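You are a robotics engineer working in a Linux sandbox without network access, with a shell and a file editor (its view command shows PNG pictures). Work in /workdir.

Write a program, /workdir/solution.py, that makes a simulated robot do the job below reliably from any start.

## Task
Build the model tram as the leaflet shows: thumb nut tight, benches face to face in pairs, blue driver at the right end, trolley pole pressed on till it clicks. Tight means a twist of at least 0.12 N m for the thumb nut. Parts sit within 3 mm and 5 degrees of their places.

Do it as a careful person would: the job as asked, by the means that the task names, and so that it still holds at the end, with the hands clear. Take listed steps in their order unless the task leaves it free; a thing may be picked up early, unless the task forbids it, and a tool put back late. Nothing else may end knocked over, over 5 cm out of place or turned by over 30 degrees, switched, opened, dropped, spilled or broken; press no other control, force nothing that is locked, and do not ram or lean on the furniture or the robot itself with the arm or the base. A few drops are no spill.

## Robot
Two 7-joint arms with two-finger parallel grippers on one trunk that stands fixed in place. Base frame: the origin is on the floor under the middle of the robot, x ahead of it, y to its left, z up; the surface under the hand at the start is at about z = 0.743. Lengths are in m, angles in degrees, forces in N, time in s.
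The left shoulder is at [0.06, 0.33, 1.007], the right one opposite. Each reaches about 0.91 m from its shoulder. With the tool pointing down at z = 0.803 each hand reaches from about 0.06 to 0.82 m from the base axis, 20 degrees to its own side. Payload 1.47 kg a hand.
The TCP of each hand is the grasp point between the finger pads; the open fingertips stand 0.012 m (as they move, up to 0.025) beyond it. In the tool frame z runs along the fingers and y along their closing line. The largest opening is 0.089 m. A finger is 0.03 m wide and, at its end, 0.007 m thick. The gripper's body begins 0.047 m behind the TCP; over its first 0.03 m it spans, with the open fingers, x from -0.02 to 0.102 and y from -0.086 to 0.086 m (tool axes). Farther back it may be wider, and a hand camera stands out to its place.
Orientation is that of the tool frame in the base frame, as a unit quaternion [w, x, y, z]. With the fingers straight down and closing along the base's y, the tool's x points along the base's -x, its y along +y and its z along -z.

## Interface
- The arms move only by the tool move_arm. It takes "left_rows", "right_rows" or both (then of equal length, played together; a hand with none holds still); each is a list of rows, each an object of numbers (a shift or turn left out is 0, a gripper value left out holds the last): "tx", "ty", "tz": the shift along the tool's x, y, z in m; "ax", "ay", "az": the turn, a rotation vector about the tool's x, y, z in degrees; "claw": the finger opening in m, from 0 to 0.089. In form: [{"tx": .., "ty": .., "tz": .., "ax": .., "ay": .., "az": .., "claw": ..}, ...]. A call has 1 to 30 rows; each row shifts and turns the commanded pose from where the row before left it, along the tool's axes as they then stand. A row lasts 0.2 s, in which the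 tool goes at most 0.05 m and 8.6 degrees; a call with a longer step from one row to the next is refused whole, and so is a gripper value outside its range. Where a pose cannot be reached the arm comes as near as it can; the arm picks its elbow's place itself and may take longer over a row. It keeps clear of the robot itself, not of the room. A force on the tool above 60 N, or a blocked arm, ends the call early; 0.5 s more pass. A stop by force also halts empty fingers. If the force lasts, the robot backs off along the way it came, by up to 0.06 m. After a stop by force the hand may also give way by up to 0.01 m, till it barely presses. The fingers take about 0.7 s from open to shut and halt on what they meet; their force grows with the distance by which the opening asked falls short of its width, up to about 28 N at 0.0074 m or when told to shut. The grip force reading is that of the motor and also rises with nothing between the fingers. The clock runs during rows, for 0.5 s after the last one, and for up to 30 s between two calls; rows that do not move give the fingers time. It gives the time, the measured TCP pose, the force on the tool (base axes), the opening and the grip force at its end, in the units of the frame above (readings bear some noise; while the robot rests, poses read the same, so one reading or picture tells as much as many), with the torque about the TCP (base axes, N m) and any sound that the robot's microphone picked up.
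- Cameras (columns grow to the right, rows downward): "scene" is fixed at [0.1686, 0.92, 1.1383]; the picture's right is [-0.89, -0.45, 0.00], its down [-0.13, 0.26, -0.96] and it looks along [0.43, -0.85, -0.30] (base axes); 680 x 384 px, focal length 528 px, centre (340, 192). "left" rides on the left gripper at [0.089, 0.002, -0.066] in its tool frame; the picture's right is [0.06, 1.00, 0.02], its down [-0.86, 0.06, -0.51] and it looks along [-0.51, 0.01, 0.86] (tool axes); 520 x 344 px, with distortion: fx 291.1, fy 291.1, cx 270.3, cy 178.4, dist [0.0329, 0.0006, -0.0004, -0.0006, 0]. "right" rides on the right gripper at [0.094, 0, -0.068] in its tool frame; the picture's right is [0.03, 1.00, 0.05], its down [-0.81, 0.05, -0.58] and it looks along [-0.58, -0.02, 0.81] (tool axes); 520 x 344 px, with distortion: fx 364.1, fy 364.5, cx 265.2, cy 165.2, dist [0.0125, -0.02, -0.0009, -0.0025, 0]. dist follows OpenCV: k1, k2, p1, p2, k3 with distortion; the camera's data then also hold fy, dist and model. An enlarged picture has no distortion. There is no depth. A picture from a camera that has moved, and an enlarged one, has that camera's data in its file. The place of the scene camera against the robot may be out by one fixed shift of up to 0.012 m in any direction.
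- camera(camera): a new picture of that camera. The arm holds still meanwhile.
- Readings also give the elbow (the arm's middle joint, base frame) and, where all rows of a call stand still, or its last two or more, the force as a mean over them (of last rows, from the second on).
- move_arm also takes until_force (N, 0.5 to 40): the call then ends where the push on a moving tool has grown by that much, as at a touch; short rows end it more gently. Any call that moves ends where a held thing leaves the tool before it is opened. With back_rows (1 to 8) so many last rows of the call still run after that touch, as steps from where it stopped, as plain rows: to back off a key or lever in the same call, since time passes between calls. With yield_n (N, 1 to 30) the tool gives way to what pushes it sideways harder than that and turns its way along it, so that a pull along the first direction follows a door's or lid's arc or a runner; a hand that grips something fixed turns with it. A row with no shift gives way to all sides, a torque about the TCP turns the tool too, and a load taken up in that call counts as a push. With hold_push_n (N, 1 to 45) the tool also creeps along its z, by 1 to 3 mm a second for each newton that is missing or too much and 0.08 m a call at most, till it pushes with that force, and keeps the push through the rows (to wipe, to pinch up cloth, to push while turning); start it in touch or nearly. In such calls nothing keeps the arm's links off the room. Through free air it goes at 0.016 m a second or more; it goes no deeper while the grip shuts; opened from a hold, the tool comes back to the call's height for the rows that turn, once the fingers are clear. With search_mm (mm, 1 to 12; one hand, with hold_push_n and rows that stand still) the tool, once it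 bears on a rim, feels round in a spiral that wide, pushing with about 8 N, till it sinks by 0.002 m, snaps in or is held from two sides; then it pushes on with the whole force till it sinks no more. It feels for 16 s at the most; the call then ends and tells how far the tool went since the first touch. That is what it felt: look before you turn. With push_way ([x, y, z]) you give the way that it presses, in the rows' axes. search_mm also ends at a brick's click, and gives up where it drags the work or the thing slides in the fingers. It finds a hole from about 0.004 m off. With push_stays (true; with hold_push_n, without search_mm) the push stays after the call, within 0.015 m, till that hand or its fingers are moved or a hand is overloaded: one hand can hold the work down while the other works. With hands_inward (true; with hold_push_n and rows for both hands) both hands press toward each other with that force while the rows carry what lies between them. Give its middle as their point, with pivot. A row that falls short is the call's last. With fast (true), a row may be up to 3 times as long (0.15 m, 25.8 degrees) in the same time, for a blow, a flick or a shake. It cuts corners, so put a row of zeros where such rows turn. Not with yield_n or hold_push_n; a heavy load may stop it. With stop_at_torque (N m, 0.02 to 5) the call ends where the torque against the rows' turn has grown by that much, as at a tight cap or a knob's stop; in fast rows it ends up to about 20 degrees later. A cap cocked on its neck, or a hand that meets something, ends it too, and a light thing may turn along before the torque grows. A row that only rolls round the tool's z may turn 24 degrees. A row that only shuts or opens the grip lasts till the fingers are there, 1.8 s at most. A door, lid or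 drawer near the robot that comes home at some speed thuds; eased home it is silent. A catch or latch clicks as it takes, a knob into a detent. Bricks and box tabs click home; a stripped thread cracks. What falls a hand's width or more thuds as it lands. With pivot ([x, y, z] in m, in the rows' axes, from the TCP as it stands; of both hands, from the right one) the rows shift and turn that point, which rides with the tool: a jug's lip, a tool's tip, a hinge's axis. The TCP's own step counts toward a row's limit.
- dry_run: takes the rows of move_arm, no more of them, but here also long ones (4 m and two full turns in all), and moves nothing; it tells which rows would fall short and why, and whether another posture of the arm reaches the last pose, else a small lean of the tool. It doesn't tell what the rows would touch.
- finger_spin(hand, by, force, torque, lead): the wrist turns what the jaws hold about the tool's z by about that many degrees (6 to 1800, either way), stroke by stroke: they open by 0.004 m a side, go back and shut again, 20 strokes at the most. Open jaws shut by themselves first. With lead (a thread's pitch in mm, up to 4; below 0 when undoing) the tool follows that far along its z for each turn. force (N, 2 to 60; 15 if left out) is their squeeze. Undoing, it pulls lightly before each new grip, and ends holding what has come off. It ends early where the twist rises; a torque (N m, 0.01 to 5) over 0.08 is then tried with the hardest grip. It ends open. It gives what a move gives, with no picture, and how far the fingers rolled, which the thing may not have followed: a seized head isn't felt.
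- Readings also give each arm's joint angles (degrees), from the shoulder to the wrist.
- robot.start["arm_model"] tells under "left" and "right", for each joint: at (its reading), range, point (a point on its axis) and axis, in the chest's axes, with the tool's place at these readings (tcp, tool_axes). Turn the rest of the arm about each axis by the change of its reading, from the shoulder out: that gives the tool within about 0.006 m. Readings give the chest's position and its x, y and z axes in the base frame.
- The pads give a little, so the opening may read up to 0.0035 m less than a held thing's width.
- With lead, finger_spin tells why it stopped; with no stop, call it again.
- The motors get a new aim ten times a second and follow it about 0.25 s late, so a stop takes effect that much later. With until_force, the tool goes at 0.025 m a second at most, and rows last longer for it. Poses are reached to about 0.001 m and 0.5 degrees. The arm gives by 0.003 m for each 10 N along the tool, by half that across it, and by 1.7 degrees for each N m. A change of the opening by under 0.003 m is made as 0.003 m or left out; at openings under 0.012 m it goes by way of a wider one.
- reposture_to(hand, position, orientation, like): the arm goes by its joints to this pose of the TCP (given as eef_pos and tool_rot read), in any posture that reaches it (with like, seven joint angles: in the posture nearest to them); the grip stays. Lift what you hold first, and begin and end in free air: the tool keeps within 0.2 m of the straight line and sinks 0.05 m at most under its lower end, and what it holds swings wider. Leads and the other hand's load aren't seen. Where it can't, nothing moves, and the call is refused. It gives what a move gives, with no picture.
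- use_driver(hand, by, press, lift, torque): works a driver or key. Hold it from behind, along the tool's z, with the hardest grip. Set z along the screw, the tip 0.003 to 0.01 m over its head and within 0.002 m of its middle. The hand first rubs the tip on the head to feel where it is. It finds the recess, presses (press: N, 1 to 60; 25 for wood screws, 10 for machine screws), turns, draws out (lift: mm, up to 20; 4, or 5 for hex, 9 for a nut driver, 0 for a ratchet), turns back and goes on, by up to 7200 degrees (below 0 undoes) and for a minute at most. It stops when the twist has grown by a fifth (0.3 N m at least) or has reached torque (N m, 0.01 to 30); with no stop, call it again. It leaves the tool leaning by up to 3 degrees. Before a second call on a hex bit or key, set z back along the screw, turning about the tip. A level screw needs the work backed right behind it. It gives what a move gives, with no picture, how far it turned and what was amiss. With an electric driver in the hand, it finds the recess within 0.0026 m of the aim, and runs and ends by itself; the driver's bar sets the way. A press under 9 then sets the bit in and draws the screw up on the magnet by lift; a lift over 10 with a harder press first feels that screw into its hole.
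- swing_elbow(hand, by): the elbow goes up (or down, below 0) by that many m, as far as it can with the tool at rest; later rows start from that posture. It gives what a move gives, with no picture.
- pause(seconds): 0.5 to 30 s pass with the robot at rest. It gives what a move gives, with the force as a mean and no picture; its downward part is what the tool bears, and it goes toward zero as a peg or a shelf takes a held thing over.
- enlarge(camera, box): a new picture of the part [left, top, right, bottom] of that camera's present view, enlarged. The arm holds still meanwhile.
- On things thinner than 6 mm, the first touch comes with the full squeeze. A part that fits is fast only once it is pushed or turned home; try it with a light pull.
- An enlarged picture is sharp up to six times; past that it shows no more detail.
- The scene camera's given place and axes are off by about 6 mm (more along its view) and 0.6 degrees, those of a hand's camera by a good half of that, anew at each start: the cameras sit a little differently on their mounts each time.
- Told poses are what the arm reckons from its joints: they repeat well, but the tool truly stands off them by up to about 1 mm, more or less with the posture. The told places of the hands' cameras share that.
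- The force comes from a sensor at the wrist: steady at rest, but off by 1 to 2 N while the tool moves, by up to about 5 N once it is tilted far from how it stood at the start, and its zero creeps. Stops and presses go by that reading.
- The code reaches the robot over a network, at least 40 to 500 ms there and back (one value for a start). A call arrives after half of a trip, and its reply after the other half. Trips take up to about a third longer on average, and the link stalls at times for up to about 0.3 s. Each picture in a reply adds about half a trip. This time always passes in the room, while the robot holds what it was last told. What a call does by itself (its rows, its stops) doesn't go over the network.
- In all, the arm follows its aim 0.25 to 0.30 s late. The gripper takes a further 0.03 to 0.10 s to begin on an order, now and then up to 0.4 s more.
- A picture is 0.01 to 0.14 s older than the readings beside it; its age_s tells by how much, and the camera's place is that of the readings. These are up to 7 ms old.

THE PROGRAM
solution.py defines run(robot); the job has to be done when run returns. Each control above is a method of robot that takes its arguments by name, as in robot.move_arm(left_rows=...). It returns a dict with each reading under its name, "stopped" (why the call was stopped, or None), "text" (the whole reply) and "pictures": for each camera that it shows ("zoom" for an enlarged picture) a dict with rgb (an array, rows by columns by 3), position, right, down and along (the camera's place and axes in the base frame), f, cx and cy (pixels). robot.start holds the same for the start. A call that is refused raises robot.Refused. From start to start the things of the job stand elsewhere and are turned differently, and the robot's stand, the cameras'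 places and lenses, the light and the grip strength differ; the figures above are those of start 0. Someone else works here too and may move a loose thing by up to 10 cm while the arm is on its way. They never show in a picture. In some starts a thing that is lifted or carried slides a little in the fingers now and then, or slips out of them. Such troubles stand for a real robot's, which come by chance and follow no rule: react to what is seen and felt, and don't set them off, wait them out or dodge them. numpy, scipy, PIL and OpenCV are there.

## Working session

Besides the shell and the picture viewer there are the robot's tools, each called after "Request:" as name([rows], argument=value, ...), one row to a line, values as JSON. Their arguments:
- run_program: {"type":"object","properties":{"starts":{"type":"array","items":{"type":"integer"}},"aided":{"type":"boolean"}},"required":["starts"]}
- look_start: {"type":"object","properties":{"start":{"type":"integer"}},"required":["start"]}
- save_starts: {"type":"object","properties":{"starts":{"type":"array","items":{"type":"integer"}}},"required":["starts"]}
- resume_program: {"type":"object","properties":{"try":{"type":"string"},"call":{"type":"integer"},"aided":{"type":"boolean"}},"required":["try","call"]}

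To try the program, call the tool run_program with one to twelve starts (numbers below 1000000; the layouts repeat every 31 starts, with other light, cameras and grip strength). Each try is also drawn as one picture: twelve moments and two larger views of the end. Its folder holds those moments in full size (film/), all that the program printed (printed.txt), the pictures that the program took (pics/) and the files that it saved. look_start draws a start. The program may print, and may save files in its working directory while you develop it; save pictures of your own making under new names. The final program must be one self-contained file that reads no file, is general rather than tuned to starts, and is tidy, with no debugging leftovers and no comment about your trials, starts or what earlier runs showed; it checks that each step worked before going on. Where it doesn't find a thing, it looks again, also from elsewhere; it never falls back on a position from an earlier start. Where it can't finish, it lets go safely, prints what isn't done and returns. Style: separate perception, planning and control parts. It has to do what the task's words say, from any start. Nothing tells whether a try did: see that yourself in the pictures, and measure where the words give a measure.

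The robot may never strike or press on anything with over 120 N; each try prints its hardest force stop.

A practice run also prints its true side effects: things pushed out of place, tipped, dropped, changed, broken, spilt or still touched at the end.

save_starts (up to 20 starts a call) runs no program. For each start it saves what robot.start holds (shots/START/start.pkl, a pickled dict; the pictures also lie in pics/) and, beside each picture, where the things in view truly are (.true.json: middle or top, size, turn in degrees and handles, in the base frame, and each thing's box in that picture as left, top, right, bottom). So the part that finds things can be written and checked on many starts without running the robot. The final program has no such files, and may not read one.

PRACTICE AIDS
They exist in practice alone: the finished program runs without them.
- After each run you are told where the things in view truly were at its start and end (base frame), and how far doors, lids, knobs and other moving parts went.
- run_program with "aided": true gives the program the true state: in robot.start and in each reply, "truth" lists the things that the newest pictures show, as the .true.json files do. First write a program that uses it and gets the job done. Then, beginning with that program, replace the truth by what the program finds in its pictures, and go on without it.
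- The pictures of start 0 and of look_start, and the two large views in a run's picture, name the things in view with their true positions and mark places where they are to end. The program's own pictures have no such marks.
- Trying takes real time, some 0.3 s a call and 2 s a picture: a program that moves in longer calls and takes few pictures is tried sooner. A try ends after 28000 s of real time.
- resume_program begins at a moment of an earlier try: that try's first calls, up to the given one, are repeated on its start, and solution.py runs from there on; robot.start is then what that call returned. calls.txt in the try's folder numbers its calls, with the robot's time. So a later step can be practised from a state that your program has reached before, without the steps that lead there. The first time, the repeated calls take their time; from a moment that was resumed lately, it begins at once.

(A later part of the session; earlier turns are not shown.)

```bash
cd /workdir && cat src/f_plan.py; cat dev/log.py dev/build.py dev/rv.py
```

```text
# ======================================================================================
# Planning: grips, places to set things down, handovers and viewpoints
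# ======================================================================================

SPREAD = 14.0
BACKED_OFF = shift(z=-45)


class World:
    """What is believed of the table: the loose things on it, and the parts built in, by seat name."""

    def __init__(self, table):
        self.table, self.loose, self.model, self.reserved = table, [], {}, []

    def bodies(self, but=None):
        return [body for body in [*self.loose, *self.model.values(), self.table.leaflet] if body and body is not but]

    def known(self, but=None):
        return [body for body in self.bodies(but) if body.kind != 'stray']

    def terrain(self, but=None):
        return Terrain(self.table, self.bodies(but))

    def of_kind(self, kind):
        return [body for body in self.loose if body.kind == kind]

    def left_to_build(self, kind):
        return COUNTS[kind] - sum(body.kind == kind for body in self.model.values())

    def note(self, new):
        """Takes in a body that was seen, in place of any stray that stood for it."""
        self.loose = [body for body in self.loose if not new.is_same(body) and
                      (body.kind != 'stray' or norm((body.middle - new.middle)[:2]) > body.shape.radius)] + [new]

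    def place_of(self, seat):
        return self.model[seat.base].pose @ seat.pose

    def move_model(self, part, pose):
        """Moves the whole model so that one of its parts gets a pose."""
        change = pose @ inv(part.pose)
        for body in self.model.values():
            body.pose = change @ body.pose


@dataclass
class Grips:
    """Tool poses in a part's frame, with the width held and a cost for each."""
    poses: np.ndarray
    widths: np.ndarray
    costs: np.ndarray


@dataclass
class Plan:
    """An arm takes a body with a grip and brings it to a goal: its seat, a free spot, or the other hand."""
    cost: float
    side: str
    body: Body
    grip: np.ndarray
    width: float
    goal: np.ndarray
    to_seat: bool = False
    onward: 'Plan' = None


@functools.cache
def moving_grips(kind):
    """Grips from all around a part's pinches in which only the pads touch it."""
    shape, found = SHAPES[kind], []
    for point, axis, width in PINCHES[kind]:
        frame = shift(*point)
        along = unit(np.cross(axis, np.cross(axis, Z if abs(axis[2]) < 0.8 else Y)))
        frame[:3, :3] = np.c_[np.cross(axis, along), axis, along]
        hands = [hand_at(width + extra).shape for extra in (1, SPREAD)]
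        asides = (0, -8, 8, -12.5, 12.5) if width < 10 else (0, -8, 8)
        for lean, flip, depth, aside in itertools.product(range(0, 360, 15), (0, 180), (3, 6, 10), asides):
            grip = frame @ turn(Y * lean) @ turn(Z * flip) @ shift(aside, 0, depth - tip_length(width))
            points = apply(inv(grip), shape.skin)
            points = points[points[:, 2] < 26]
            if all(hand.distance(points).min() > 0.1 for hand in hands):
                lever = norm((point - shape.middle)[:2])
                found.append((grip, width, 6 / depth + abs(aside) / 8 + lever / 30 + (6 if width == 6 else 0)))
    return Grips(*map(np.array, zip(*found)))


def seating_grips(kind, place, seat):
    """The grips with which a part can be built in, and the pose in which it then ends."""
    tip, width = SEATING_GRIPS[kind]
    found = []
    for flip, likeness in itertools.product((0, 180), likenesses(kind)):
        grip = shift(*tip) @ turn(Z * flip) @ DOWN @ shift(z=-tip_length(width))
        looks_outward = (seat.pose @ grip)[0, 0] * seat.pose[0, 3] < -40
        found.append((likeness @ grip, width, 1.5 * looks_outward, place @ inv(likeness)))
    *grips, goals = map(np.array, zip(*found))
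    return Grips(*grips), goals


def effort(tools, side):
    """The cost of an arm's tool poses near the table: strain and lean, and infinite out of reach."""
    lean = np.degrees(np.arccos(np.clip(-tools[..., 2, 2], -1, 1)))
    return np.where((lean < 68) & (np.abs(tools[..., 2, 1]) < 0.5), Posture(tools, side).strain + lean / 15, np.inf)


def in_order(costs, limit):
    """The indices of the lowest finite costs, the lowest first."""
    order = np.argsort(costs, axis=None)[:limit]
    return zip(*np.unravel_index(order[np.isfinite(costs.ravel()[order])], costs.shape))


class Planner:
    """Finds ways to bring one loose body to its seat, or to other places on the table."""

    def __init__(self, world, body, ignored=None, kept_free=()):
        others = [other for other in world.bodies(body) if other is not ignored]
        self.world, self.kind, self.terrain = world, body.kind, Terrain(world.table, others)
        self.ground = Terrain(world.table, [*others, *world.reserved, *kept_free])

    def _fits(self, tool, width, side):
        approach = np.array([tool, tool @ shift(z=-20), tool @ BACKED_OFF])
        return self.terrain.headroom(tool, width, side) > 0.4 \
            and self.terrain.headroom(approach, width + SPREAD, side).min() > 0.4

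    def _picks(self, body, grips, side):
        """The cost of taking a body where it lies with each grip."""
        costs = grips.costs + effort(body.pose @ grips.poses, side)
        for (k,) in in_order(costs, None):
            if not self._fits(body.pose @ grips.poses[k], grips.widths[k], side):
                costs[k] = np.inf
        return costs

    def _seatings(self, seat, side):
        """The seating grips, with what it costs an arm to build the part in with each."""
        grips, goals = seating_grips(self.kind, self.world.place_of(seat), seat)
        hovers = shift(z=seat.depth + 25) @ goals @ grips.poses
        room = self.terrain.headroom(hovers, grips.widths[0], side)
        grips.costs = np.where(room > -20, grips.costs + effort(hovers, side), np.inf)
        return grips, goals

    def direct(self, body, seat):
        plans = []
        for side in SIDES:
            grips, goals = self._seatings(seat, side)
            costs = self._picks(body, grips, side)
            plans += [Plan(costs[k], side, body, grips.poses[k], grips.widths[k], goals[k], True)
                      for (k,) in in_order(costs, 3)]
        return sorted(plans, key=lambda plan: plan.cost)

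    def spots(self, body, up_directions, spacing=40):
        """Resting poses on free parts of the table, with a cost for distance and lack of room."""
        grid = np.array(list(itertools.product(range(320, 800, spacing), range(-600, 640, spacing),
                                               [self.world.table.level])))
        room = self.ground.free_radius(grid) - body.shape.radius * (0.6 if body.shape.radius > 60 else 1)
        grid, room = grid[room > 14], room[room > 14]
        turned = np.array([resting(self.kind, up, yaw, np.zeros(3)) for up in up_directions for yaw in range(0, 360, 30)])
        poses = (np.array([shift(*spot) for spot in grid]).reshape(-1, 1, 4, 4) @ turned).reshape(-1, 4, 4)
        costs = np.repeat(norm(grid - body.middle) / 200 + 40 / room, len(turned))
        points = apply_each(poses, body.shape.skin[::3])
        free = (self.ground.above(points * (1, 1, 0) + Z * self.world.table.level, 22) > -1) \
            & (self.world.table.edge_gap(points).min(-1) > 30)
        return poses[free], costs[free]

    def moves(self, body, goals, goal_costs, limit=6):
        """Plans that set a body down at one of some poses."""
        grips, plans = moving_grips(self.kind), []
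        for side in SIDES:
            picks = self._picks(body, grips, side)
            usable = np.array([k for (k,) in in_order(picks, 240)], int)
            costs = np.where(norm(goals[:, :3, 3] - shoulder(side)) < 830, goal_costs, np.inf)
            near = np.array([k for (k,) in in_order(costs, 900)], int)
            near = np.r_[near[:100], near[100::5]]
            if not len(usable) or not len(near):
                continue
            tools = goals[near, None] @ grips.poses[usable]
            total = costs[near, None] + picks[usable] + effort(tools, side)
            for column, k in enumerate(usable):
                lowest = apply_each(tools[:, column], hand_at(round(grips.widths[k])).shape.hull)[..., 2].min(-1)
                total[lowest < self.world.table.level + 0.4, column] = np.inf
            taken = set()
            for row, column in in_order(total, 1500):
                k = usable[column]
                if len(taken) < 2 * limit and not {('goal', row), ('grip', k)} & taken \
                        and self._fits(tools[row, column], grips.widths[k], side):
                    taken |= {('goal', row), ('grip', k)}
                    plans.append(Plan(total[row, column], side, body, grips.poses[k], grips.widths[k], goals[near[row]]))
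        return sorted(plans, key=lambda plan: plan.cost)

    def stagings(self, body, seat):
        """Plans that set a body down where it can be taken with a seating grip."""
        goals, costs = self.spots(body, ups(self.kind, False))
        onward = np.full(len(goals), np.inf)
        for side in SIDES:
            grips, _ = self._seatings(seat, side)
            onward = np.minimum(onward, (grips.costs + effort(goals[:, None] @ grips.poses, side)).min(1, initial=np.inf))
        return self.moves(body, goals, costs + 1.5 * onward + 4)

    def handovers(self, body, seat):
        """Plans in which one hand lifts a body and the other takes it over with a seating grip."""
        grips, plans = moving_grips(self.kind), []
        for giver, taker in itertools.permutations(SIDES):
            picks, (seatings, goals) = self._picks(body, grips, giver), self._seatings(seat, taker)
            pairs = picks[:, None] + seatings.costs
            for k, n in in_order(pairs, None):
                giving, taking = hand_at(round(grips.widths[k]) + 8), hand_at(seatings.widths[n] + SPREAD)
                between = inv(seatings.poses[n]) @ grips.poses[k]
                room = min(taking.shape.distance(apply(between, giving.fingers[::3])).min(),
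                           taking.shape.distance(apply(between, giving.body)).min() - 3)
                pairs[k, n] += 12 / room if room > 2.5 else np.inf
            for k, n in in_order(pairs, 4):
                for cost, meeting in self._meetings(giver, grips.poses[k], taker, seatings.poses[n]):
                    onward = Plan(0, taker, body, seatings.poses[n], seatings.widths[n], goals[n], True)
                    plans.append(Plan(pairs[k, n] + cost, giver, body, grips.poses[k], grips.widths[k], meeting,
                                      onward=onward))
        return sorted(plans, key=lambda plan: plan.cost)

    def _meetings(self, giver, giving, taker, taking):
        """Poses of a part, low over free table, that both hands reach with their grips."""
        level, inward = self.world.table.level, -SIDES[taker]
        grid = np.array(list(itertools.product(range(400, 720, 40), range(-240, 280, 40), (level + 90, level + 170))))
        costs = 60 / np.clip(self.ground.free_radius(grid), 10, 80) + np.abs(grid[:, 1]) / 200 + (grid[:, 2] - level) / 60
        best = np.argsort(costs)[:40]
        turned = np.array([turn(Z * yaw) @ turn(X * inward * lean) @ turn(Z * roll) @ DOWN for yaw, lean, roll in
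                           itertools.product(range(-60, 61, 20), range(25, 75, 15), range(0, 360, 20))])
        takes = np.array([shift(*spot) for spot in grid[best]])[:, None] @ turned
        gives = takes @ inv(taking) @ giving
        total = costs[best, None] + Posture(takes, taker).strain + Posture(gives, giver).strain \
            + 3 * norm(takes[..., :3, 2] - unit(inward * Y - Z)) + 3 * norm(gives[..., :3, 2] + unit(inward * Y + Z))
        clear = ((total[k], takes[k] @ inv(taking)) for k in in_order(total, 400)
                 if min(self.terrain.headroom(takes[k], 40, taker), self.terrain.headroom(gives[k], 40, giver)) > 30)
        return itertools.islice(clear, 0, 30, 15)

    def plans(self, body, seat):
        """Plans that bring a body to its seat or nearer to it, the best first."""
        direct = self.direct(body, seat)
        yield from direct
        yield from self.stagings(body, seat) if self.kind != 'pole' else ()
        yield from self.handovers(body, seat) if self.kind in ('pole', 'side') else ()
        goals, costs = self.spots(body, ups(self.kind), 70)
        middle = norm(goals[:, :2, 3] - (520, 0)) / 100
        yield from self.moves(body, goals, costs + middle + (0 if self.kind == 'pole' else 6 * (1 - goals[:, 2, 2])))


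def in_the_way(body, places):
    """Whether a body lies too near each of some places of the plinth."""
    margin = {'floor': 18, 'truck': 22, 'wheelset': 22, 'tray': 10, 'peg': 10, 'stray': 10, 'leaflet': 70}.get(body.kind, 32)
    local = (apply(body.pose, body.shape.skin[::2])[:, :2] - places[:, None, :2, 3]) @ places[:, :2, :2]
    return (np.abs(local) < SHAPES['plinth'].high[:2] + margin).all(-1).any(-1)


def work_places(world, plinth):
    """Places for the plinth, its present one first, with costs for poor reach, for clearing and for the move."""
    table = world.table
    moves = np.array(list(itertools.product(range(420, 700, 20), range(-200, 220, 20), range(-90, 91, 15))))
    places = np.array([plinth.pose, *[shift(x, y, table.level) @ turn(Z * (heading(plinth.pose[:, 0]) + yaw))
                                      for x, y, yaw in moves]])
    costs = np.r_[0, 3 + norm(moves[:, :2] - plinth.middle[:2]) / 150 + np.abs(moves[:, 2]) / 90]
    tools = np.array([shift(x, 0, 175) @ turn(Z * flip) @ DOWN for x in (-95, 0, 95) for flip in (0, 180)])
    strains = np.array([Posture(places[:, None] @ tools, side).strain for side in SIDES])
    costs += np.minimum(strains, 4).mean((0, 2)) * 4
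    costs += np.where(np.isfinite(strains.reshape(2, -1, 3, 2).min((0, 3))).all(1), 0, 100)
    edge = table.edge_gap(apply_each(places, plinth.shape.hull)).min(-1)
    costs += np.where(edge > 20, 60 / np.clip(edge, 20, 100), 100)
    for body in world.bodies(plinth):
        movable = body.kind not in (*FIXTURES, 'side')
        costs[1:] += in_the_way(body, places[1:]) * ((2.5 if body.shape.radius > 30 else 1.5) if movable else 1000)
    return places, np.where(costs < 500, costs, np.inf)


def viewpoint(mount, target, distance, attitude, above_middle=0.15):
    """The tool pose of a given attitude whose camera sees a target from a distance, clear of the fingers."""
    camera = attitude @ mount
    return shift(*(target - distance * unit(camera[:3, :3] @ (0, -above_middle, 1)) - camera[:3, 3])) @ attitude


def attitude(yaw, tilt, ahead=0):
    """A tool that points down with its camera toward yaw; tilt steepens the view, ahead leans it along x."""
    return turn(Y * -ahead) @ turn(Z * yaw) @ turn(Y * -tilt) @ DOWN


def viewpoints(terrain, arm, target, distance, yaw, tilt):
    """Reachable viewpoints for a target with room below them, the nearest to the wished one first."""
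    changes = np.array(list(itertools.product(range(-180, 180, 15), (-15, 0, 15, 30), (0, 15, 30), (0, 60))))
    tools = np.array([viewpoint(arm.mount, target, distance + farther, attitude(yaw + around, tilt + steeper, ahead))
                      for around, steeper, ahead, farther in changes])
    costs = Posture(tools, arm.side).strain + norm(changes / (15, 15, 20, 60))
    return (tools[k] for (k,) in in_order(costs, None) if terrain.headroom(tools[k], arm.opening, arm.side, (22, 22)) > 14)


def lookouts(world, arm, seat):
    """Tool poses that hold a part clear above the model, where the camera sees past it to its seat."""
    terrain, tool = world.terrain(), world.place_of(seat) @ inv(arm.load.pose)
    aside = 58 if seat.kind in ('truck', 'floor', 'roof') else 0
    tools = np.array([tool @ shift(y=end * aside) for end in ENDS])
    way = np.array([*tools, tool])
    room = min(terrain.above(apply_each(way @ arm.load.pose, arm.load.shape.skin), 8).min(), -seat.depth)
    tools = shift(z=12 - room) @ tools
    return (tools[k] for (k,) in in_order(Posture(tools, arm.side).strain + norm(tools[:, :2, 3]) / 1000, None))


# ---------------- dev logging ----------------
import pickle, time, traceback, sys, base64, zlib
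np.set_printoptions(precision=2,suppress=True,linewidth=220)
_L={'n':0,'t':0,'views':[],'truth':{}}
def log(*a): print(f"[{_L['n']} {_L['t']:.0f}s]",*a,file=_L['f'],flush=True)
class Proxy:
    def __init__(s,r): s._r=r; s.start=r.start; s.Refused=r.Refused
    def __getattr__(s,name):
        def call(**k):
            _L['n']+=1
            try: r=getattr(s._r,name)(**k)
            except s.Refused as e: log('REFUSED',name,e); raise
            _L['t']=r.get('time_s',_L['t']); tr=r.get('truth')
            if tr: _L['truth']=tr
            std=('time_s','left_','right_','chest','truth')
            extra=[l for l in r['text'].splitlines() if l.strip() and not l.startswith(std)]
            if name in('finger_spin',) or name=='dry_run' and 'every row is in reach' not in r['text'] or name=='move_arm' and (r['stopped'] and 'until_force' not in k or any(w in ' '.join(extra) for w in ('ound','reach','left the','leant','search','slid'))): log('   <',name,' | '.join(extra)[:420])
            return r
        return call
def _wrap(cls,name,before=None,after=None):
    old=getattr(cls,name)
    def new(*a,**k):
        if before: before(*a,**k)
        r=old(*a,**k)
        if after: after(r,*a,**k)
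        return r
    setattr(cls,name,new)
def _pack(b): return b and (b.kind,b.pose,None if b.shape is SHAPES.get(b.kind) else [(s.points,s.paint) for s in b.shape.solids],b.examined)
def _unpack(p):
    if not p: return None
    b=Body(p[0],p[1],p[2] and Shape([Solid(*s) for s in p[2]])); b.examined=p[3]; return b
def _state(job):
    w=job.world; t=w.table
    return dict(loose=[_pack(b) for b in w.loose],model={k:_pack(b) for k,b in w.model.items()},reserved=[_pack(b) for b in w.reserved],table=(t.level,t.frame,t.low,t.high,_pack(t.leaflet)),
      arms={s:dict(aim=a.aim,correction=a.correction,green=a.green,load=_pack(a.load),width=a.width,parked=a.parked) for s,a in job.rig.arms.items()})
def _restore(job,st):
    w=job.world; t=w.table; w.loose=[_unpack(p) for p in st['loose']]; w.model={k:_unpack(p) for k,p in st['model'].items()}; w.reserved=[_unpack(p) for p in st['reserved']]
    t.level,t.frame,t.low,t.high,l=st['table']; t.leaflet=_unpack(l)
    for s,d in st['arms'].items(): job.rig.arms[s].__dict__.update(d); job.rig.arms[s].load=_unpack(d['load'])
def _pic(v,a,*_):
    v.n=_L['n']; _L['views'].append(dict(n=v.n,side=a.side,f=v.f,cx=v.centre[0]+.5,cy=v.centre[1]+.5,pose=v.pose,tool=a.pose,opening=a.opening,green=v.green,tag=sys._getframe(2).f_code.co_name,state=_state(_L['job']),truth=_L['truth']))
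_wrap(Arm,'picture',after=_pic)
def _fit(r,f,body,views,*a,**k):
    who=sys._getframe(2).f_code.co_name
    if who!='__init__':
        g=gap(f.pose,body.pose,body.shape.middle); log(f'    fit {who} {body.kind} q={f.quality:.2f} n={f.count}',f.axes.T@g)
_wrap(Fit,'__init__',after=_fit)
_wrap(World,'note',before=lambda w,b: log('    note',b.kind,b.middle.round(),round(heading(b.pose[:,0])),b.pose[2,:3]))
_wrap(Job,'__init__',after=lambda r,j,*a: _L.update(job=j))
_wrap(Job,'carry_out',before=lambda j,p,seat=None: p and log('PLAN',seat and seat.name,p.side,p.body.kind,p.body.middle.round(),f'cost {p.cost:.1f} w{p.width} lean {angle_between((p.body.pose@p.grip)[:3,2],-Z):.0f}','seat' if p.to_seat else 'handover' if p.onward else p.goal[:3,3].round()))
_wrap(Job,'recover',before=lambda j,s: log('SETBACK',s))
_wrap(Job,'advance',before=lambda j,s: _L['states'].__setitem__(_L['n'],_state(j)))
_wrap(Hands,'_height',after=lambda r,h,a,s: log(f'  HEIGHT {s.name} {r:.2f} F',a.force,'T',a.torque,'off',apply(inv(h.world.place_of(s)),a.carried.pose[:3,3])))
_wrap(Hands,'_grasp',after=lambda r,h,a,b,p: log(f'  grasp {a.opening:.1f}/{p.width}',gap(a.load.pose,inv(p.grip)),a.force))
_wrap(Arm,'settle',after=lambda r,a,g,t=3: t>1 and log('    settled',gap(a.pose,g),'offset',a.offset))
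_wrap(Eyes,'_calibrate',after=lambda r,e,a,f: log('CAL',a.side,round(r,2),gap(a.correction,np.eye(4))))
_wrap(Table,'outline',after=lambda r,T: log('TABLE',round(heading(T.frame[:,0]),1),T.frame[:2,3],T.low,T.high,T.leaflet and T.leaflet.middle))
_wrap(Arm,'spin',after=lambda r,a,*_,**k: log('    spun',a.pose[:3,3],a.opening,a.force,a.torque,a.roll))
_ms=mark_strength
def mark_strength(*a):
    r=_ms(*a); log('    mark',a[1].kind,r); return r
_run=run
def run(robot):
    _L.update(f=open('log.txt','w'),states={},n=0,views=[]); t0=time.time()
    try:
        if 'STATE' in globals():
            _L['n']=STATE_N; job=Job(Proxy(robot)); _restore(job,pickle.loads(zlib.decompress(base64.b64decode(STATE))))
            if 'experiment' in globals(): experiment(job)
            else:
                try:
                    for seat in SEATS:
                        if seat.name not in job.world.model: job.persist(functools.partial(job.advance,seat))
                except GiveUp as e: print('Giving up',e)
                job.finish()
        else: _run(Proxy(robot))
    except Exception:
        log(traceback.format_exc()); print(traceback.format_exc()[-1200:])
    finally:
        log('END real',round(time.time()-t0),'cpu',round(time.process_time()))
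        pickle.dump(_L['views'],open('views.pkl','wb')); pickle.dump(_L['states'],open('states.pkl','wb'))
import sys,glob,pickle,zlib,base64,ast,builtins,symtable
# usage: build.py [extra files appended...] [RUNDIR:N to embed saved state]
src=''.join(open(f).read() for f in sorted(glob.glob('/workdir/src/*.py')))
for f in sys.argv[1:]:
    if ':' in f:
        d,n=f.split(':'); st=pickle.load(open(glob.glob(f'/workdir/runs/{d}*/states.pkl')[0],'rb'))[int(n)]
        src+=f'\nSTATE_N={n}\nSTATE={base64.b64encode(zlib.compress(pickle.dumps(st)))!r}\n'
    else: src+='\n\n'+open(f).read()
open('/workdir/solution.py','w').write(src); g={'__name__':'__main__'}; exec(compile(src,'solution.py','exec'),g); print(len(src.splitlines()),'lines')
def walk(t):
    for s in t.get_symbols():
        if t.get_name()!='top' and s.is_global() and s.is_referenced() and s.get_name() not in g and not hasattr(builtins,s.get_name()) and s.get_name() not in('STATE','STATE_N','experiment'): print('UNDEFINED',s.get_name(),'in',t.get_name())
    for c in t.get_children(): walk(c)
walk(symtable.symtable(src,'s','exec'))
# run views: from rv import *; R=Run('016'); v=R.view(246); v.world, v.arm
from lib import *
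def _unpack(p):
    if not p: return None
    b=Body(p[0],p[1].copy(),p[2] and Shape([Solid(*s) for s in p[2]])); b.examined=p[3]; return b
def world_of(st):
    t=Table(0); w=World(t); w.loose=[_unpack(p) for p in st['loose']]; w.model={k:_unpack(p) for k,p in st['model'].items()}; w.reserved=[_unpack(p) for p in st['reserved']]
    t.level,t.frame,t.low,t.high,l=st['table']; t.leaflet=_unpack(l); return w
class Run:
    def __init__(s,name):
        s.dir=sorted(glob.glob(f'/workdir/runs/{name}') or glob.glob(f'/workdir/runs/{name}*'))[0]; s.meta={d['n']:d for d in pickle.load(open(s.dir+'/views.pkl','rb'))}; s.states=pickle.load(open(s.dir+'/states.pkl','rb'))
        fs=sorted(glob.glob(s.dir+'/pics/*zoom.png'),key=lambda f:int(os.path.basename(f).split('_')[0])); s.files=dict(zip(s.meta,fs))
        if len(fs)!=len(s.meta): print('pictures',len(fs),'views',len(s.meta))
    def view(s,n):
        d=dict(s.meta[n]); d['rgb']=cv2.imdecode(d['png'],1) if 'png' in d else cv2.imread(s.files[n])[...,::-1].copy()
        v=View(d,d['pose'],fingers_at(d['tool'],d['opening']),d['green']); v.n=n; v.tag=d['tag']; v.side=d['side']; v.tool=d['tool']; v.opening=d['opening']; v.world=world_of(d['state']); v.truth=d['truth']; v.arm=d['state']['arms'][v.side]
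        l=_unpack(v.arm['load']); v.held=l and l.at(v.tool@l.pose); return v
if __name__=='__main__':
    R=Run(sys.argv[1]); ims=[]; ns=[]
    for a in sys.argv[2:]:
        if '-' in a: lo,hi=map(int,a.split('-')); ns+=[n for n in R.meta if lo<=n<=hi]
        else: ns.append(int(a))
    for n in ns:
        v=R.view(n); im=overlay(v,[] if os.environ.get('RAW') else [b for b in v.world.bodies()+[v.held] if b and b.kind!='leaflet'],scale=1,text=f'{n} {v.tag} {v.side}')
        k=float(os.environ.get('K',1)); ims.append(cv2.resize(im,None,fx=k,fy=k,interpolation=cv2.INTER_AREA))
    sheet(ims,min(len(ims),int(3/k)))
```

```bash
cd /workdir && cat src/d_detect.py; cat dev/lib.py | head -80; cat dev/ba2.py dev/t12.py
```

```text
# ======================================================================================
# Perception: recognising the things in a picture
# ======================================================================================

def grown(mask, pixels):
    return cv2.dilate(mask.astype(np.uint8), np.ones((2 * pixels + 1,) * 2, np.uint8)) > 0


def pixel_grid(low, high, cell):
    return np.stack(np.meshgrid(*[np.arange(a, b + cell, cell) for a, b in zip(low, high)]), -1)


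class Sketch:
    """A coarse drawing of the paints that a body would show in a view, and a ring around them."""

    def __init__(self, view, body, others=(), cells=36):
        corners = view.project(body.hull).clip(-2000, 2500)
        self.cell = max(1.0, 2 * body.shape.radius / max(view.pixel_size(body.middle), 0.02) / cells)
        self.grid = pixel_grid(corners.min(0) - 3 * self.cell, corners.max(0) + 3 * self.cell, self.cell)
        _, _, paint, owner = cast([body, *others], view.eye, view.rays(self.grid.reshape(-1, 2)))
        self.paint, owner = paint.reshape(self.grid.shape[:2]), owner.reshape(self.grid.shape[:2])
        self.inside = owner == 0
        self.ring = grown(self.inside, 3) & ~grown(self.inside, 1)


class Evidence:
    """How well each paint would explain each pixel of a view, beside what is known to be there."""

    def __init__(self, view, known):
        self.view = view
        self.match = self._match_paints()
        self.table = cv2.morphologyEx((self.match[0] > 0.5).astype(np.uint8), cv2.MORPH_OPEN, np.ones((5, 5), np.uint8))
        self.within, self.open = np.zeros_like(self.table), np.ones_like(self.table)
        ground = [np.argwhere(self.table)[:, ::-1]]
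        ground += [view.project(body.hull) for body in known if body.kind == 'plinth']
        if sum(map(len, ground)):
            cv2.fillConvexPoly(self.within, cv2.convexHull(np.vstack(ground).clip(-5000, 5000).astype(np.int32)), 1)
        for finger in view.fingers:
            for solid in finger.shape.solids:
                corners = view.project(apply(finger.pose, solid.points)).clip(-5000, 5000)
                cv2.fillConvexPoly(self.open, cv2.convexHull(corners.astype(np.int32)), 0)
        self.open = ~grown(self.open == 0, int(view.f / 50))
        self.explain(known)

    def _match_paints(self):
        rgb = cv2.GaussianBlur(self.view.soft, (0, 0), min(1.5, self.view.f / 1200))
        rgb *= (COLOURS['table'] / self.view.green).astype(np.float32)
        green = np.float32(COLOURS['table'])
        share = rgb @ green / (green @ green)
        off_green = norm(rgb - share[..., None] * green) / (1.2 + 0.045 * norm(rgb))
        if (off_green < 0.6).mean() > 0.05:
            exposure = np.clip(np.median(share[off_green < 0.6]), 0.5, 2)
            rgb, share = rgb / exposure, share / exposure
        hue, light = tint(rgb), lightness(rgb)
        match = [1 / (1 + off_green ** 6 + (share / 1.9) ** 12 + (0.33 / (share + 0.01)) ** 8)]
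        lit_table = match[0] / (1 + (0.55 / (share + 0.01)) ** 10)
        for paint_hue, paint_light in zip(TINTS[1:], LIGHTNESSES[1:]):
            depth = np.clip(hue @ paint_hue / (paint_hue @ paint_hue + 1e-6), 0.5, 1.4)
            miss = norm((hue - depth[..., None] * paint_hue) / (0.17 + np.array([0.12, 0.33]) * norm(paint_hue))) ** 2
            lighter = light - paint_light
            miss += (lighter / np.where(lighter > 0, 0.55, 0.95)) ** 2
            match.append((1 - lit_table) / (1 + (miss / 2) ** 2))
        return np.array(match, np.float32)

    def explain(self, known):
        """Works out which pixels the table and the known bodies leave unexplained."""
        view, self.known = self.view, known
        grid = pixel_grid((0, 0), view.size, 3)
        _, _, paint, owner = cast(self.known, view.eye, view.rays(grid.reshape(-1, 2)))
        rows, columns = ((np.arange(n) + 1) // 3 for n in view.size[::-1])
        paint, owner = (a.reshape(grid.shape[:2])[rows][:, columns] for a in (paint, owner))
        slack = int(np.clip(view.f / 250, 2, 8))
        self.explained = np.max([self.match[p] * grown(paint == p, slack) for p in np.unique(paint)], 0)
        self.covered = grown(owner >= 0, slack)
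        self.explained[self.covered] = np.maximum(np.minimum(1, 2.5 * self.explained), self.match[0])[self.covered]
        printed = [number for number, body in enumerate(self.known) if body.kind == 'leaflet']
        self.explained[grown(np.isin(owner, printed), 3 * slack)] = 1
        self.strange = (1 - self.explained) * self.open
        seeming = 0.4 * (1 - self.match[0]) + 0.6 * self.match
        self.gain = (seeming * self.strange + (1.4 * self.match - 1) * self.explained * ~self.covered) * self.open

    def blobs(self):
        """The pixels of each unexplained patch on the table, the largest first."""
        mask = self.within & (self.strange > 0.5)
        mask = cv2.morphologyEx(mask.astype(np.uint8), cv2.MORPH_CLOSE, np.ones((3, 3), np.uint8))
        labels = cv2.connectedComponents(mask)[1]
        stout = labels[~grown(mask == 0, int(np.clip(self.view.f / 200, 2, 12)))]
        return sorted((np.argwhere(labels == k)[:, ::-1] for k in np.unique(stout)), key=len, reverse=True)

    def mask(self, blob):
        mask = np.zeros_like(self.strange)
        mask[blob[:, 1], blob[:, 0]] = 1
        return mask

    def wholeness(self, blob):
        """The share of a blob's border that is not cut off by a finger or by the edge of picture or table."""
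        mask = np.pad(self.mask(blob), 3)
        return np.pad(self.within & self.open, 3)[grown(mask, 3) & ~grown(mask, 2)].mean()

    def is_worth_a_look(self, blob, spot):
        """Whether a blob is whole, of a part's size at least, and still unexplained."""
        area = self.strange[blob[:, 1], blob[:, 0]].sum()
        return area > 0.4 * len(blob) and area * self.view.pixel_size(spot) ** 2 > 60 and self.wholeness(blob) > 0.8

    def denies(self, body):
        """Whether a body should show, but does not."""
        score, shown = self.rate(body)
        return shown > 0.9 and score < (-0.7 if body.kind == 'stray' else 0.3)

    def levels(self, blob, table_level):
        """The heights of the level surfaces that lie behind a blob."""
        rays = self.view.rays(blob[::1 + len(blob) // 300])
        depth, normal, _, owner = cast(self.known, self.view.eye, rays)
        heights = np.where(owner < 0, table_level, self.view.eye[2] + depth * rays[:, 2])[normal[:, 2] > 0.99]
        values, counts = np.unique(heights.round(1), return_counts=True)
        return [values[k] for k in np.argsort(-counts)[:3] if counts[k] > 0.1 * len(heights)] or [table_level]

    def _cells(self, image, grid, cell):
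        image = cv2.blur(image, (int(cell) | 1,) * 2)
        return self.view.sample(grid, image) * self.view.shows(grid)

    def slide(self, body, blob, cache):
        """The body slid along its level to where it best explains a blob, and its score there."""
        view, sketch = self.view, Sketch(self.view, body)
        key = round(sketch.cell, 1)
        if key not in cache:
            grid = pixel_grid(blob.min(0) - 44 * sketch.cell, blob.max(0) + 44 * sketch.cell, sketch.cell)
            cache[key] = grid, *(self._cells(image, grid, sketch.cell) for image in (self.mask(blob), self.strange)), {}
        grid, own, strange, gains = cache[key]

        def summed(image, mask):
            return cv2.matchTemplate(image, mask.astype(np.float32), cv2.TM_CCORR)

        area = max(sketch.inside.sum(), 1)
        score = -0.4 * summed(strange, sketch.ring) / max(sketch.ring.sum(), 1)
        for paint in np.unique(sketch.paint[sketch.inside]):
            if paint not in gains:
                gains[paint] = self._cells(self.gain[paint], grid, sketch.cell)
            score += summed(gains[paint], sketch.inside & (sketch.paint == paint)) / area
        covered = summed(own, sketch.inside)
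        score = np.where(covered < 0.1 * area, -1, score + 0.4 * covered / max(own.sum(), 1))
        row, column = np.unravel_index(score.argmax(), score.shape)
        middle = view.on_level(view.project(body.middle) + grid[row, column] - sketch.grid[0, 0], body.middle[2])
        return score.max(), body.at(shift(*(middle - body.middle)) @ body.pose)

    def beside(self, body):
        return [other for other in self.known if not body.is_same(other)]

    def rate(self, body):
        """How well a body's paints match what shows of it, and which share of it shows."""
        sketch = Sketch(self.view, body, self.beside(body), 64)
        pixels = np.clip(np.rint(sketch.grid).astype(int), 0, self.view.size - 1)
        at = pixels[..., 1], pixels[..., 0]
        shown = self.view.shows(sketch.grid) & self.open[at]
        inside, ring = sketch.inside & shown, sketch.ring & shown
        if not inside.any():
            return 0.0, 0.0
        match = self.match[(sketch.paint, *at)]
        agree = 0.4 + 0.6 * match - 1.4 * self.match[0][at] * (1 - match)
        score = agree[inside].mean() - 0.4 * self.strange[at][ring].sum() / max(ring.sum(), 1)
        return score, inside.sum() / Sketch(self.view, body, (), 64).inside.sum()


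def coverage(view, body, blob):
    """The share of a blob that lies within a body's outline."""
    mask = np.zeros(view.size[::-1], np.uint8)
    cv2.fillConvexPoly(mask, cv2.convexHull(view.project(body.hull).clip(-5000, 5000).astype(np.int32)), 1)
    return mask[blob[:, 1], blob[:, 0]].mean()


class Sighting:
    """A guess at a body, fitted to a view and judged by its edges and its paints."""

    def __init__(self, evidence, body, freedom=None, reach=None):
        view = evidence.view
        if freedom is None:
            freedom = RESTING if body.pose[2, 2] > 0.999 else LYING
        self.fit = Fit(body, [view], evidence.beside(body), freedom, reach or max(3.0, 0.08 * body.shape.radius))
        self.body = self.fit.body
        self.paints, self.shown = evidence.rate(self.body)
        self.score = (self.paints + self.fit.quality) / 2
        self.is_sound = self.shown > 0.5 and self.score > (0.5 if body.kind in FIXTURES else 0.62)


def guesses(evidence, blob, kinds, levels, toppled):
    """Resting bodies that may explain a blob, with their scores, the best first."""
    view, cache, found = evidence.view, {}, []
    for kind in kinds:
        for up in ups(kind, kind == toppled):
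            full = 30 if kind in ROUND and abs(up[2]) == 1 else 180 if kind not in ONE_WAY and abs(up[2]) == 1 else 360
            for level in levels:
                height = Body(kind, resting(kind, up, 0, Z * level)).middle[2]
                spot = np.r_[view.on_level(blob.mean(0), height)[:2], level]
                sketch = Sketch(view, Body(kind, resting(kind, up, 45, spot)))
                if sketch.inside.sum() * sketch.cell ** 2 > 5 * len(blob):
                    continue

                def tried(yaw, spot):
                    return *evidence.slide(Body(kind, resting(kind, up, yaw, spot)), blob, cache), yaw

                coarse = [tried(yaw, spot) for yaw in range(0, full, 20)]
                peaks = [c for k, c in enumerate(coarse) if c[0] >= max(coarse[k - 1][0], coarse[(k + 1) % len(coarse)][0])]
                for best in sorted(peaks, key=lambda c: -c[0])[:2]:
                    for step in (8, 3) if best[0] > 0.1 else ():
                        there = np.r_[best[1].middle[:2], level]
                        best = max((tried(best[2] + k * step, there) for k in (-1, 0, 1)), key=lambda c: c[0])
                    found.append(best[:2])
    return sorted(found, key=lambda guess: -guess[0])


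def identify(evidence, blob, kinds, table_level, toppled):
    """Sightings of the thing that best explains a blob, and of what stands in it."""
    def merit(sighting):
        return sighting.score + 0.25 * min(0.8, coverage(evidence.view, sighting.body, blob))

    levels = evidence.levels(blob, table_level)
    sightings = [Sighting(evidence, body) for _, body in guesses(evidence, blob, kinds, levels, toppled)[:6]]
    best = max((sighting for sighting in sightings if sighting.is_sound), key=merit, default=None)
    if best and best.body.kind in ('tray', 'peg'):
        sizes = [Shape([solid.moved(np.diag([scale, scale, 1, 1])) for solid in best.body.shape.solids])
                 for scale in (0.88, 0.94, 1, 1.06, 1.12)]
        best = max((Sighting(evidence, Body(best.body.kind, best.body.pose, shape), reach=7) for shape in sizes), key=merit)
    if not best or merit(best) < 0.8:
        return []
    found = [best]
    for slot in RACK_SLOTS if best.body.kind == 'rack' else ():
        inmates = [Sighting(evidence, Body('side', best.body.pose @ slot @ turn(Z * way)), SEATED, 2) for way in (0, 180)]
        found.append(max(inmates, key=lambda sighting: sighting.score))
    return [sighting for sighting in found if sighting.is_sound]


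def recognise(evidence, kinds, table_level, toppled):
    """Sightings of the things that a view leaves unexplained; each then counts as known in it."""
    view, found, barren = evidence.view, [], set()
    while len(found) < 8 and len(barren) < 5:
        blobs = [blob for blob in evidence.blobs() if tuple(blob[0]) not in barren
                 and (evidence.wholeness(blob) > 0.9 or view.shows(blob, view.size / 3).any())]
        if not blobs:
            break
        sightings = identify(evidence, blobs[0], kinds, table_level, toppled)
        if not sightings or any(sightings[0].body.is_same(body) for body in evidence.known):
            barren.add(tuple(blobs[0][0]))
            continue
        found += sightings
        evidence.explain(evidence.known + [sighting.body for sighting in sightings])
    return found


def stray(view, blob, level):
    """A body that stands for a blob which is none of the known things."""
    centre, size, yaw = cv2.minAreaRect(view.on_level(blob, level)[:, :2].astype(np.float32))
    shape = Shape([block(size[0] + 1, size[1] + 1, (0, min(60, 5 + 1.5 * min(size))), 'wood')])
    return Body('stray', shift(*centre, level) @ turn(Z * yaw), shape)


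def mark_strength(view, body, others):
    """How much the marked strip of a body differs from the plain one; None where they do not show."""
    colours = []
    for xs, y, zs in MARKS[body.kind]:
        points = apply(body.pose, [(x, y, z) for x in xs for z in zs])
        pixels = view.project(points)
        depth = cast([body, *others, *view.fingers], view.eye, unit(points - view.eye))[0]
        seen = view.shows(pixels, 2) & (depth > norm(points - view.eye) - 2.5)
        if seen.sum() < 15:
            return None
        colours.append(view.sample(pixels[None, seen])[0].mean(0))
    return norm(tint(colours[0]) - tint(colours[1]))


def straight_edge(points):
    """The frame of the longest line of points across the robot's front, and where they lie along it."""
    def lined_up(yaw):
        local = apply(turn(Z * -yaw), points)
        depth = np.sort(local[:, 0])
        start = depth[np.argmax(np.searchsorted(depth, depth + 14) - np.arange(len(depth)))]
        return local[np.abs(local[:, 0] - start - 7) <= 7]

    yaw = max(np.arange(-50, 50, 0.5), key=lambda yaw: len(lined_up(yaw)))
    return turn(Z * yaw) @ shift(np.median(lined_up(yaw)[:, 0])), lined_up(yaw)[:, 1]


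class Table:
    """The table's height and outline, and the leaflet on it, as far as wide views have shown them."""

    def __init__(self, level):
        self.level, self.shots, self.leaflet = level, [], None
        self.frame, self.low, self.high = shift(250), np.array([0, -500]), np.array([600, 500])

    def add(self, evidence):
        table = cv2.morphologyEx(evidence.table, cv2.MORPH_OPEN, np.ones((13, 13), np.uint8)) > 0
        rim = table & grown(~table & evidence.open, 1)
        paper = ~grown(evidence.match[PAINT['white']] < 0.6, 1)
        self.shots.append((evidence.view, [np.argwhere(mask)[:, ::-1] for mask in (
            table & grown(~np.pad(table, 1), 1)[1:-1, 1:-1], rim, rim & grown(paper, 5))]))

    def _points(self, which):
        points = np.vstack([view.on_level(pixels[which], self.level) for view, pixels in self.shots])
        return np.unique(np.rint(points[norm(points[:, :2]) < 1500] / 5), axis=0) * 5

    def outline(self):
        rim, pale = self._points(1), self._points(2)
        self.frame = straight_edge(rim[rim[:, 0] < 600])[0]
        local = apply(inv(self.frame), self._points(0))
        self.low, self.high = np.r_[0, local[:, 1].min()], local[:, :2].max(0)
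        pale = pale[(self.edge_gap(pale) > 40) & (apply(inv(self.frame), pale)[:, 0] > 380)]
        self.leaflet = None
        if len(pale) > 30:
            frame, along = straight_edge(pale)
            along = max(np.split(np.sort(along), np.flatnonzero(np.diff(np.sort(along)) > 60) + 1), key=len)
            unseen = max(0, 425 - np.ptp(along))
            self.leaflet = Body('leaflet', shift(z=self.level) @ frame,
                                leaflet_shape((along[0] - unseen, along[-1] + unseen)))

    def wall_gap(self, points):
        """How far points are from the lines of the side and back edges, where walls may stand."""
        local = apply(inv(self.frame), points)
        return np.minimum((self.high - local[..., :2]).min(-1), local[..., 1] - self.low[1])

    def edge_gap(self, points):
        return np.minimum(self.wall_gap(points), apply(inv(self.frame), points)[..., 0])
import sys, pickle, glob, time, os
np_files=os.environ.get('SRC')
def _load(files):
    for f in files: exec(compile(open(f).read(),f,'exec'),globals())
if os.path.exists('/workdir/src/b_kit.py') and not os.environ.get('M0'): _load(sorted(glob.glob('/workdir/src/*.py')))
else: _load(['/workdir/src/a_geometry.py','/workdir/dev/models0.py','/workdir/src/c_fit.py'])
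np.set_printoptions(precision=2,suppress=True,linewidth=200)
def campose(pic):
    P=np.eye(4); U,_,Vt=np.linalg.svd(np.array([pic['right'],pic['down'],pic['along']]).T); P[:3,:3]=U@Vt; P[:3,3]=np.array(pic['position'])*1000; return P
def overlay(view,bodies,others=(),scale=2,text=''):
    im=(255*(view.rgb[...,::-1]/255.)**.6).astype('u1'); im=cv2.resize(im,None,fx=scale,fy=scale,interpolation=cv2.INTER_CUBIC)
    for b in bodies:
        fing=view.fingers; view.fingers=[f for f in fing if f is not b]
        t=Trace(view,b,[o for o in [*bodies,*others] if o is not b],1.3); view.fingers=fing
        if not len(t.points): continue
        s=t.support(b.pose)
        for p,q in zip(t.pixels,s):
            x,y=np.rint((p+.5)*scale-.5).astype(int); im[y:y+1+(scale>1),x:x+1+(scale>1)]=(0,255,0) if q>.5 else (255,0,255)
    cv2.putText(im,text,(3,12),0,0.45,(0,255,255),1)
    return im
def sheet(ims,cols,name='a'):
    H=max(i.shape[0] for i in ims); W=max(i.shape[1] for i in ims)
    ims=[np.pad(i,((0,H-i.shape[0]),(0,W-i.shape[1]),(0,0))) for i in ims]
    while len(ims)%cols: ims.append(ims[0]*0)
    cv2.imwrite('/workdir/dev/v/'+name+'.png',np.vstack([np.hstack(ims[i:i+cols]) for i in range(0,len(ims),cols)]))
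def load_views(path):
    out=[]
    for d in pickle.load(open(path,'rb')):
        d['rgb']=cv2.imdecode(d['png'],1); v=View(d,d['pose'],fingers_at(d['tool'],d['opening'])); v.tag=d['tag']; v.side=v.hand=d['side']; v.told=d['pose']; v.tool=d['tool']; out.append(v)
    return out
# parametric shape fit: groups = [(pose, views, others, freedom)], make(params)->solids
from rv import *
def adjust(kind,make,P,groups,free=None,rounds=4,reach=3,sig=2.0):
    names=free or list(P); P=dict(P); P0=dict(P); poses=[g[0] for g in groups]
    for it in range(rounds):
        sh=Shape(make(**P)); dV=[(np.vstack([s.points for s in sorted(make(**{**P,n:P[n]+.01}),key=lambda s:s.paint is None)])-sh.vertices)/.01 for n in names]
        H=np.eye(len(names))/sig**2; b=np.array([P0[n]-P[n] for n in names])/sig**2; qs=[]
        for i,(p0,views,others,fr) in enumerate(groups):
            f=Fit(Body(kind,poses[i],sh),views,others,fr,reach if it==0 else 1.2); poses[i]=f.pose; qs.append(f.quality)
            if f.quality<.5: continue
            A=np.zeros((6+len(names),)*2); A[:6,:6]=f.stiffness; r=np.zeros(len(A))
            for t in f.traces:
                way,w=t.match(f.pose,max(1.2,(.5 if it<2 else .3)/t.pixel)); S=t.slopes(f.pose,f.body.middle); a,c,u=t.source[:,0].astype(int),t.source[:,1].astype(int),t.source[:,2:]
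                J=np.c_[S,np.array([(((d[a]*(1-u)+d[c]*u)@f.pose[:3,:3].T)*S[:,:3]).sum(1) for d in dV]).T]; w=w*min(1,60/len(w))/max(.7,.12/t.pixel)**2
                A+=J.T@(J*w[:,None]); r+=J.T@(way*w)
            K=A[6:,:6]@np.linalg.inv(A[:6,:6]); H+=A[6:,6:]-K@A[:6,6:]; b+=r[6:]-K@r[:6]
        d=np.linalg.solve(H,b)
        for n,x in zip(names,d): P[n]+=x
    sd=np.sqrt(np.diag(np.linalg.inv(H)))
    print(kind,'q',np.round(qs,2),' '.join(f'{n}={P[n]:.2f}({s:.2f})' for n,s in zip(names,sd)))
    return P,poses,Shape(make(**P))
from ba2 import *
R=Run('016')
def make(D,d,h,H,b): return [rod(D,(h,H),'brass',sides=12),rod(d,(0,h),'brass'),rod(b,(0,H))]
P=dict(D=20.3,d=12,h=4.5,H=14.5,b=6.4); sh=Shape(make(**P)); groups=[]
ex=[n for n,d in R.meta.items() if d['tag']=='examine']; print(ex)
for ns in ([216],[232],ex[:2]+[276],[294],[313,317,323]):
    V=[R.view(n) for n in ns]; w=V[-1].world; b=w.of_kind('nut')[0]; best=None
    for flip in (0,180):
      for roll in (0,10,20):
        p=b.pose@shift(z=5)@turn(Y*flip)@turn(Z*roll)@shift(z=-9.5); fr=ANY_POSE/3
        if len(ns)==1 and ns[0]<250: p=b.pose@turn(Z*roll); fr=RESTING*(1,1,.1,1,1,1)
        f=Fit(Body('nut',p,sh),V,w.known(b),fr,6)
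        if not best or f.quality>best.quality: best=f
    groups.append((best.pose,V,w.known(b),fr))
P,poses,sh=adjust('nut',make,P,groups)
print([Body('nut',p,sh).hull[:,2].min()-R.view(216).world.table.level for p in poses])
sheet([cv2.resize(overlay(v,[Body('nut',p,sh)],scale=1),None,fx=.6,fy=.6,interpolation=cv2.INTER_AREA) for p,g in zip(poses,groups) for v in g[1]],5)
```

```bash
cd /workdir && awk '/PLAN bench 1/{p=1} p' runs/020_start7/log.txt | cut -c1-200 | head -60; cd dev && K=1.5 python3 rv.py 020 257-266
```

```text
[245 532s] PLAN bench 1 right bench [ 600. -266.  763.] cost 0.0 w24 lean 0 seat
[249 539s]     fit _fit_or_forget bench q=0.75 n=678 [-0.38 -1.26 -0.81 -0.    0.    1.08]
[253 546s]   grasp 24.0/24 [0.71 0.   0.84 0.   0.29 0.  ] [-1.1  1.1  0.8]
[258 551s]     fit check_load bench q=0.92 n=598 [-0.03 -0.51 -0.16  0.01 -2.14 -0.03]
[258 551s]     fit check_load bench q=0.93 n=588 [ 0.2  -0.64 -0.43 -0.81 -2.34 -0.66]
[258 551s]     fit line_up floor q=0.87 n=644 [ 0.3  -0.66 -0.17  0.    0.    0.07]
[262 554s]     fit check_load bench q=0.93 n=657 [-0.05  0.11 -0.2  -0.52  0.22 -0.2 ]
[262 554s]     fit check_load bench q=0.93 n=657 [ 0.27  0.14 -0.55 -0.74 -0.   -0.4 ]
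[262 554s]     fit line_up floor q=0.87 n=595 [ 0.04 -0.13 -0.06  0.    0.   -0.02]
[265 559s]     settled [-0.15  0.06  0.13  0.07 -0.33 -0.09] offset [ 0.76 -0.63 -1.18 -0.17  0.07 -0.07]
[266 561s]   HEIGHT bench 1 4.13 F [-1.4  0.6  1.5] T [-0.12 -0.2   0.  ] off [-0.39  0.62  4.13]
[266 561s]   HEIGHT bench 1 4.13 F [-1.4  0.6  1.5] T [-0.12 -0.2   0.  ] off [-0.39  0.62  4.13]
[269 562s]     fit check_load bench q=0.92 n=661 [ 0.47 -0.03  0.17 -0.07 -0.11 -0.28]
[269 562s]     fit check_load bench q=0.93 n=660 [ 0.48 -0.02  0.17 -0.11 -0.11 -0.34]
[269 562s]     fit line_up floor q=0.90 n=590 [ 0.04  0.15  0.01  0.    0.   -0.02]
[272 567s]     settled [-0.05 -0.   -0.14  0.01  0.14  0.21] offset [ 0.17  0.43 -0.22 -0.06 -0.57 -0.23]
[273 569s]   HEIGHT bench 1 3.36 F [-1.   0.7  0.8] T [-0.15 -0.17 -0.01] off [0.16 0.34 3.36]
[273 569s]   HEIGHT bench 1 3.36 F [-1.   0.7  0.8] T [-0.15 -0.17 -0.01] off [0.16 0.34 3.36]
[276 570s]     fit check_load bench q=0.93 n=657 [-0.41  0.12 -0.14 -0.13 -0.05  0.  ]
[276 570s]     fit check_load bench q=0.93 n=656 [-0.31  0.13 -0.24 -0.19 -0.12 -0.04]
[276 570s]     fit line_up floor q=0.88 n=588 [ 0.2  -0.18 -0.06  0.    0.   -0.01]
[279 576s]     settled [-0.1   0.1  -0.15 -0.09 -0.08  0.21] offset [0.61 0.06 0.26 0.02 0.25 0.25]
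[280 577s]   HEIGHT bench 1 3.75 F [-1.1  0.7  0.9] T [-0.19 -0.15 -0.01] off [0.33 0.38 3.75]
[280 577s]   HEIGHT bench 1 3.75 F [-1.1  0.7  0.9] T [-0.19 -0.15 -0.01] off [0.33 0.38 3.75]
[283 578s]     fit check_load bench q=0.89 n=567 [-0.82  0.62  0.35  0.39  0.36  0.24]
[283 578s]     fit check_load bench q=0.92 n=639 [-1.28  0.57  0.86  1.01  0.71  0.75]
[283 578s]     fit line_up floor q=0.88 n=580 [ 0.05 -0.    0.14  0.    0.    0.05]
[286 584s]     settled [-0.22  0.42  0.32 -0.25 -0.16  0.  ] offset [ 0.47 -0.44 -0.35  0.17  0.06 -0.  ]
[287 586s]   HEIGHT bench 1 3.92 F [-1.1  1.2  1.4] T [-0.17 -0.19  0.  ] off [-0.2  -0.09  3.92]
[287 586s]   HEIGHT bench 1 3.92 F [-1.1  1.2  1.4] T [-0.17 -0.19  0.  ] off [-0.2  -0.09  3.92]
[290 587s]     fit check_load bench q=0.92 n=609 [ 0.54 -0.35  0.36  0.61 -0.03  0.45]
[290 587s]     fit check_load bench q=0.93 n=658 [ 1.03 -0.59 -0.19 -0.37 -0.42 -0.33]
[290 587s]     fit line_up floor q=0.88 n=605 [-0.16  0.04 -0.26 -0.    0.   -0.08]
[293 592s]     settled [ 0.22 -0.2  -0.16  0.21  0.09 -0.37] offset [-0.2   0.37 -0.08 -0.31 -0.03 -0.02]
[294 594s]   HEIGHT bench 1 2.94 F [-1.4  0.4  0.8] T [-0.14 -0.21  0.  ] off [0.95 0.3  2.94]
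[294 594s]   HEIGHT bench 1 2.94 F [-1.4  0.4  0.8] T [-0.14 -0.21  0.  ] off [0.95 0.3  2.94]
[297 595s]     fit check_load bench q=0.89 n=619 [-0.15 -0.06  0.26  0.33  0.04  0.47]
[297 595s]     fit check_load bench q=0.89 n=620 [-0.09 -0.08  0.2   0.46  0.01  0.6 ]
[297 595s]     fit line_up floor q=0.87 n=586 [ 0.17  0.27 -0.07  0.    0.    0.03]
[300 600s]     settled [-0.05 -0.52  0.05  0.07 -0.07 -0.29] offset [ 0.32 -0.89 -0.14  0.24  0.2  -0.16]
[301 602s]   HEIGHT bench 1 2.95 F [-1.   0.4  1.2] T [-0.12 -0.15  0.  ] off [0.94 0.24 2.95]
[301 602s]   HEIGHT bench 1 2.95 F [-1.   0.4  1.2] T [-0.12 -0.15  0.  ] off [0.94 0.24 2.95]
[302 603s] SETBACK the bench 1 does not go in
[304 608s] END real 285 cpu 6
pictures 23 views 22
```

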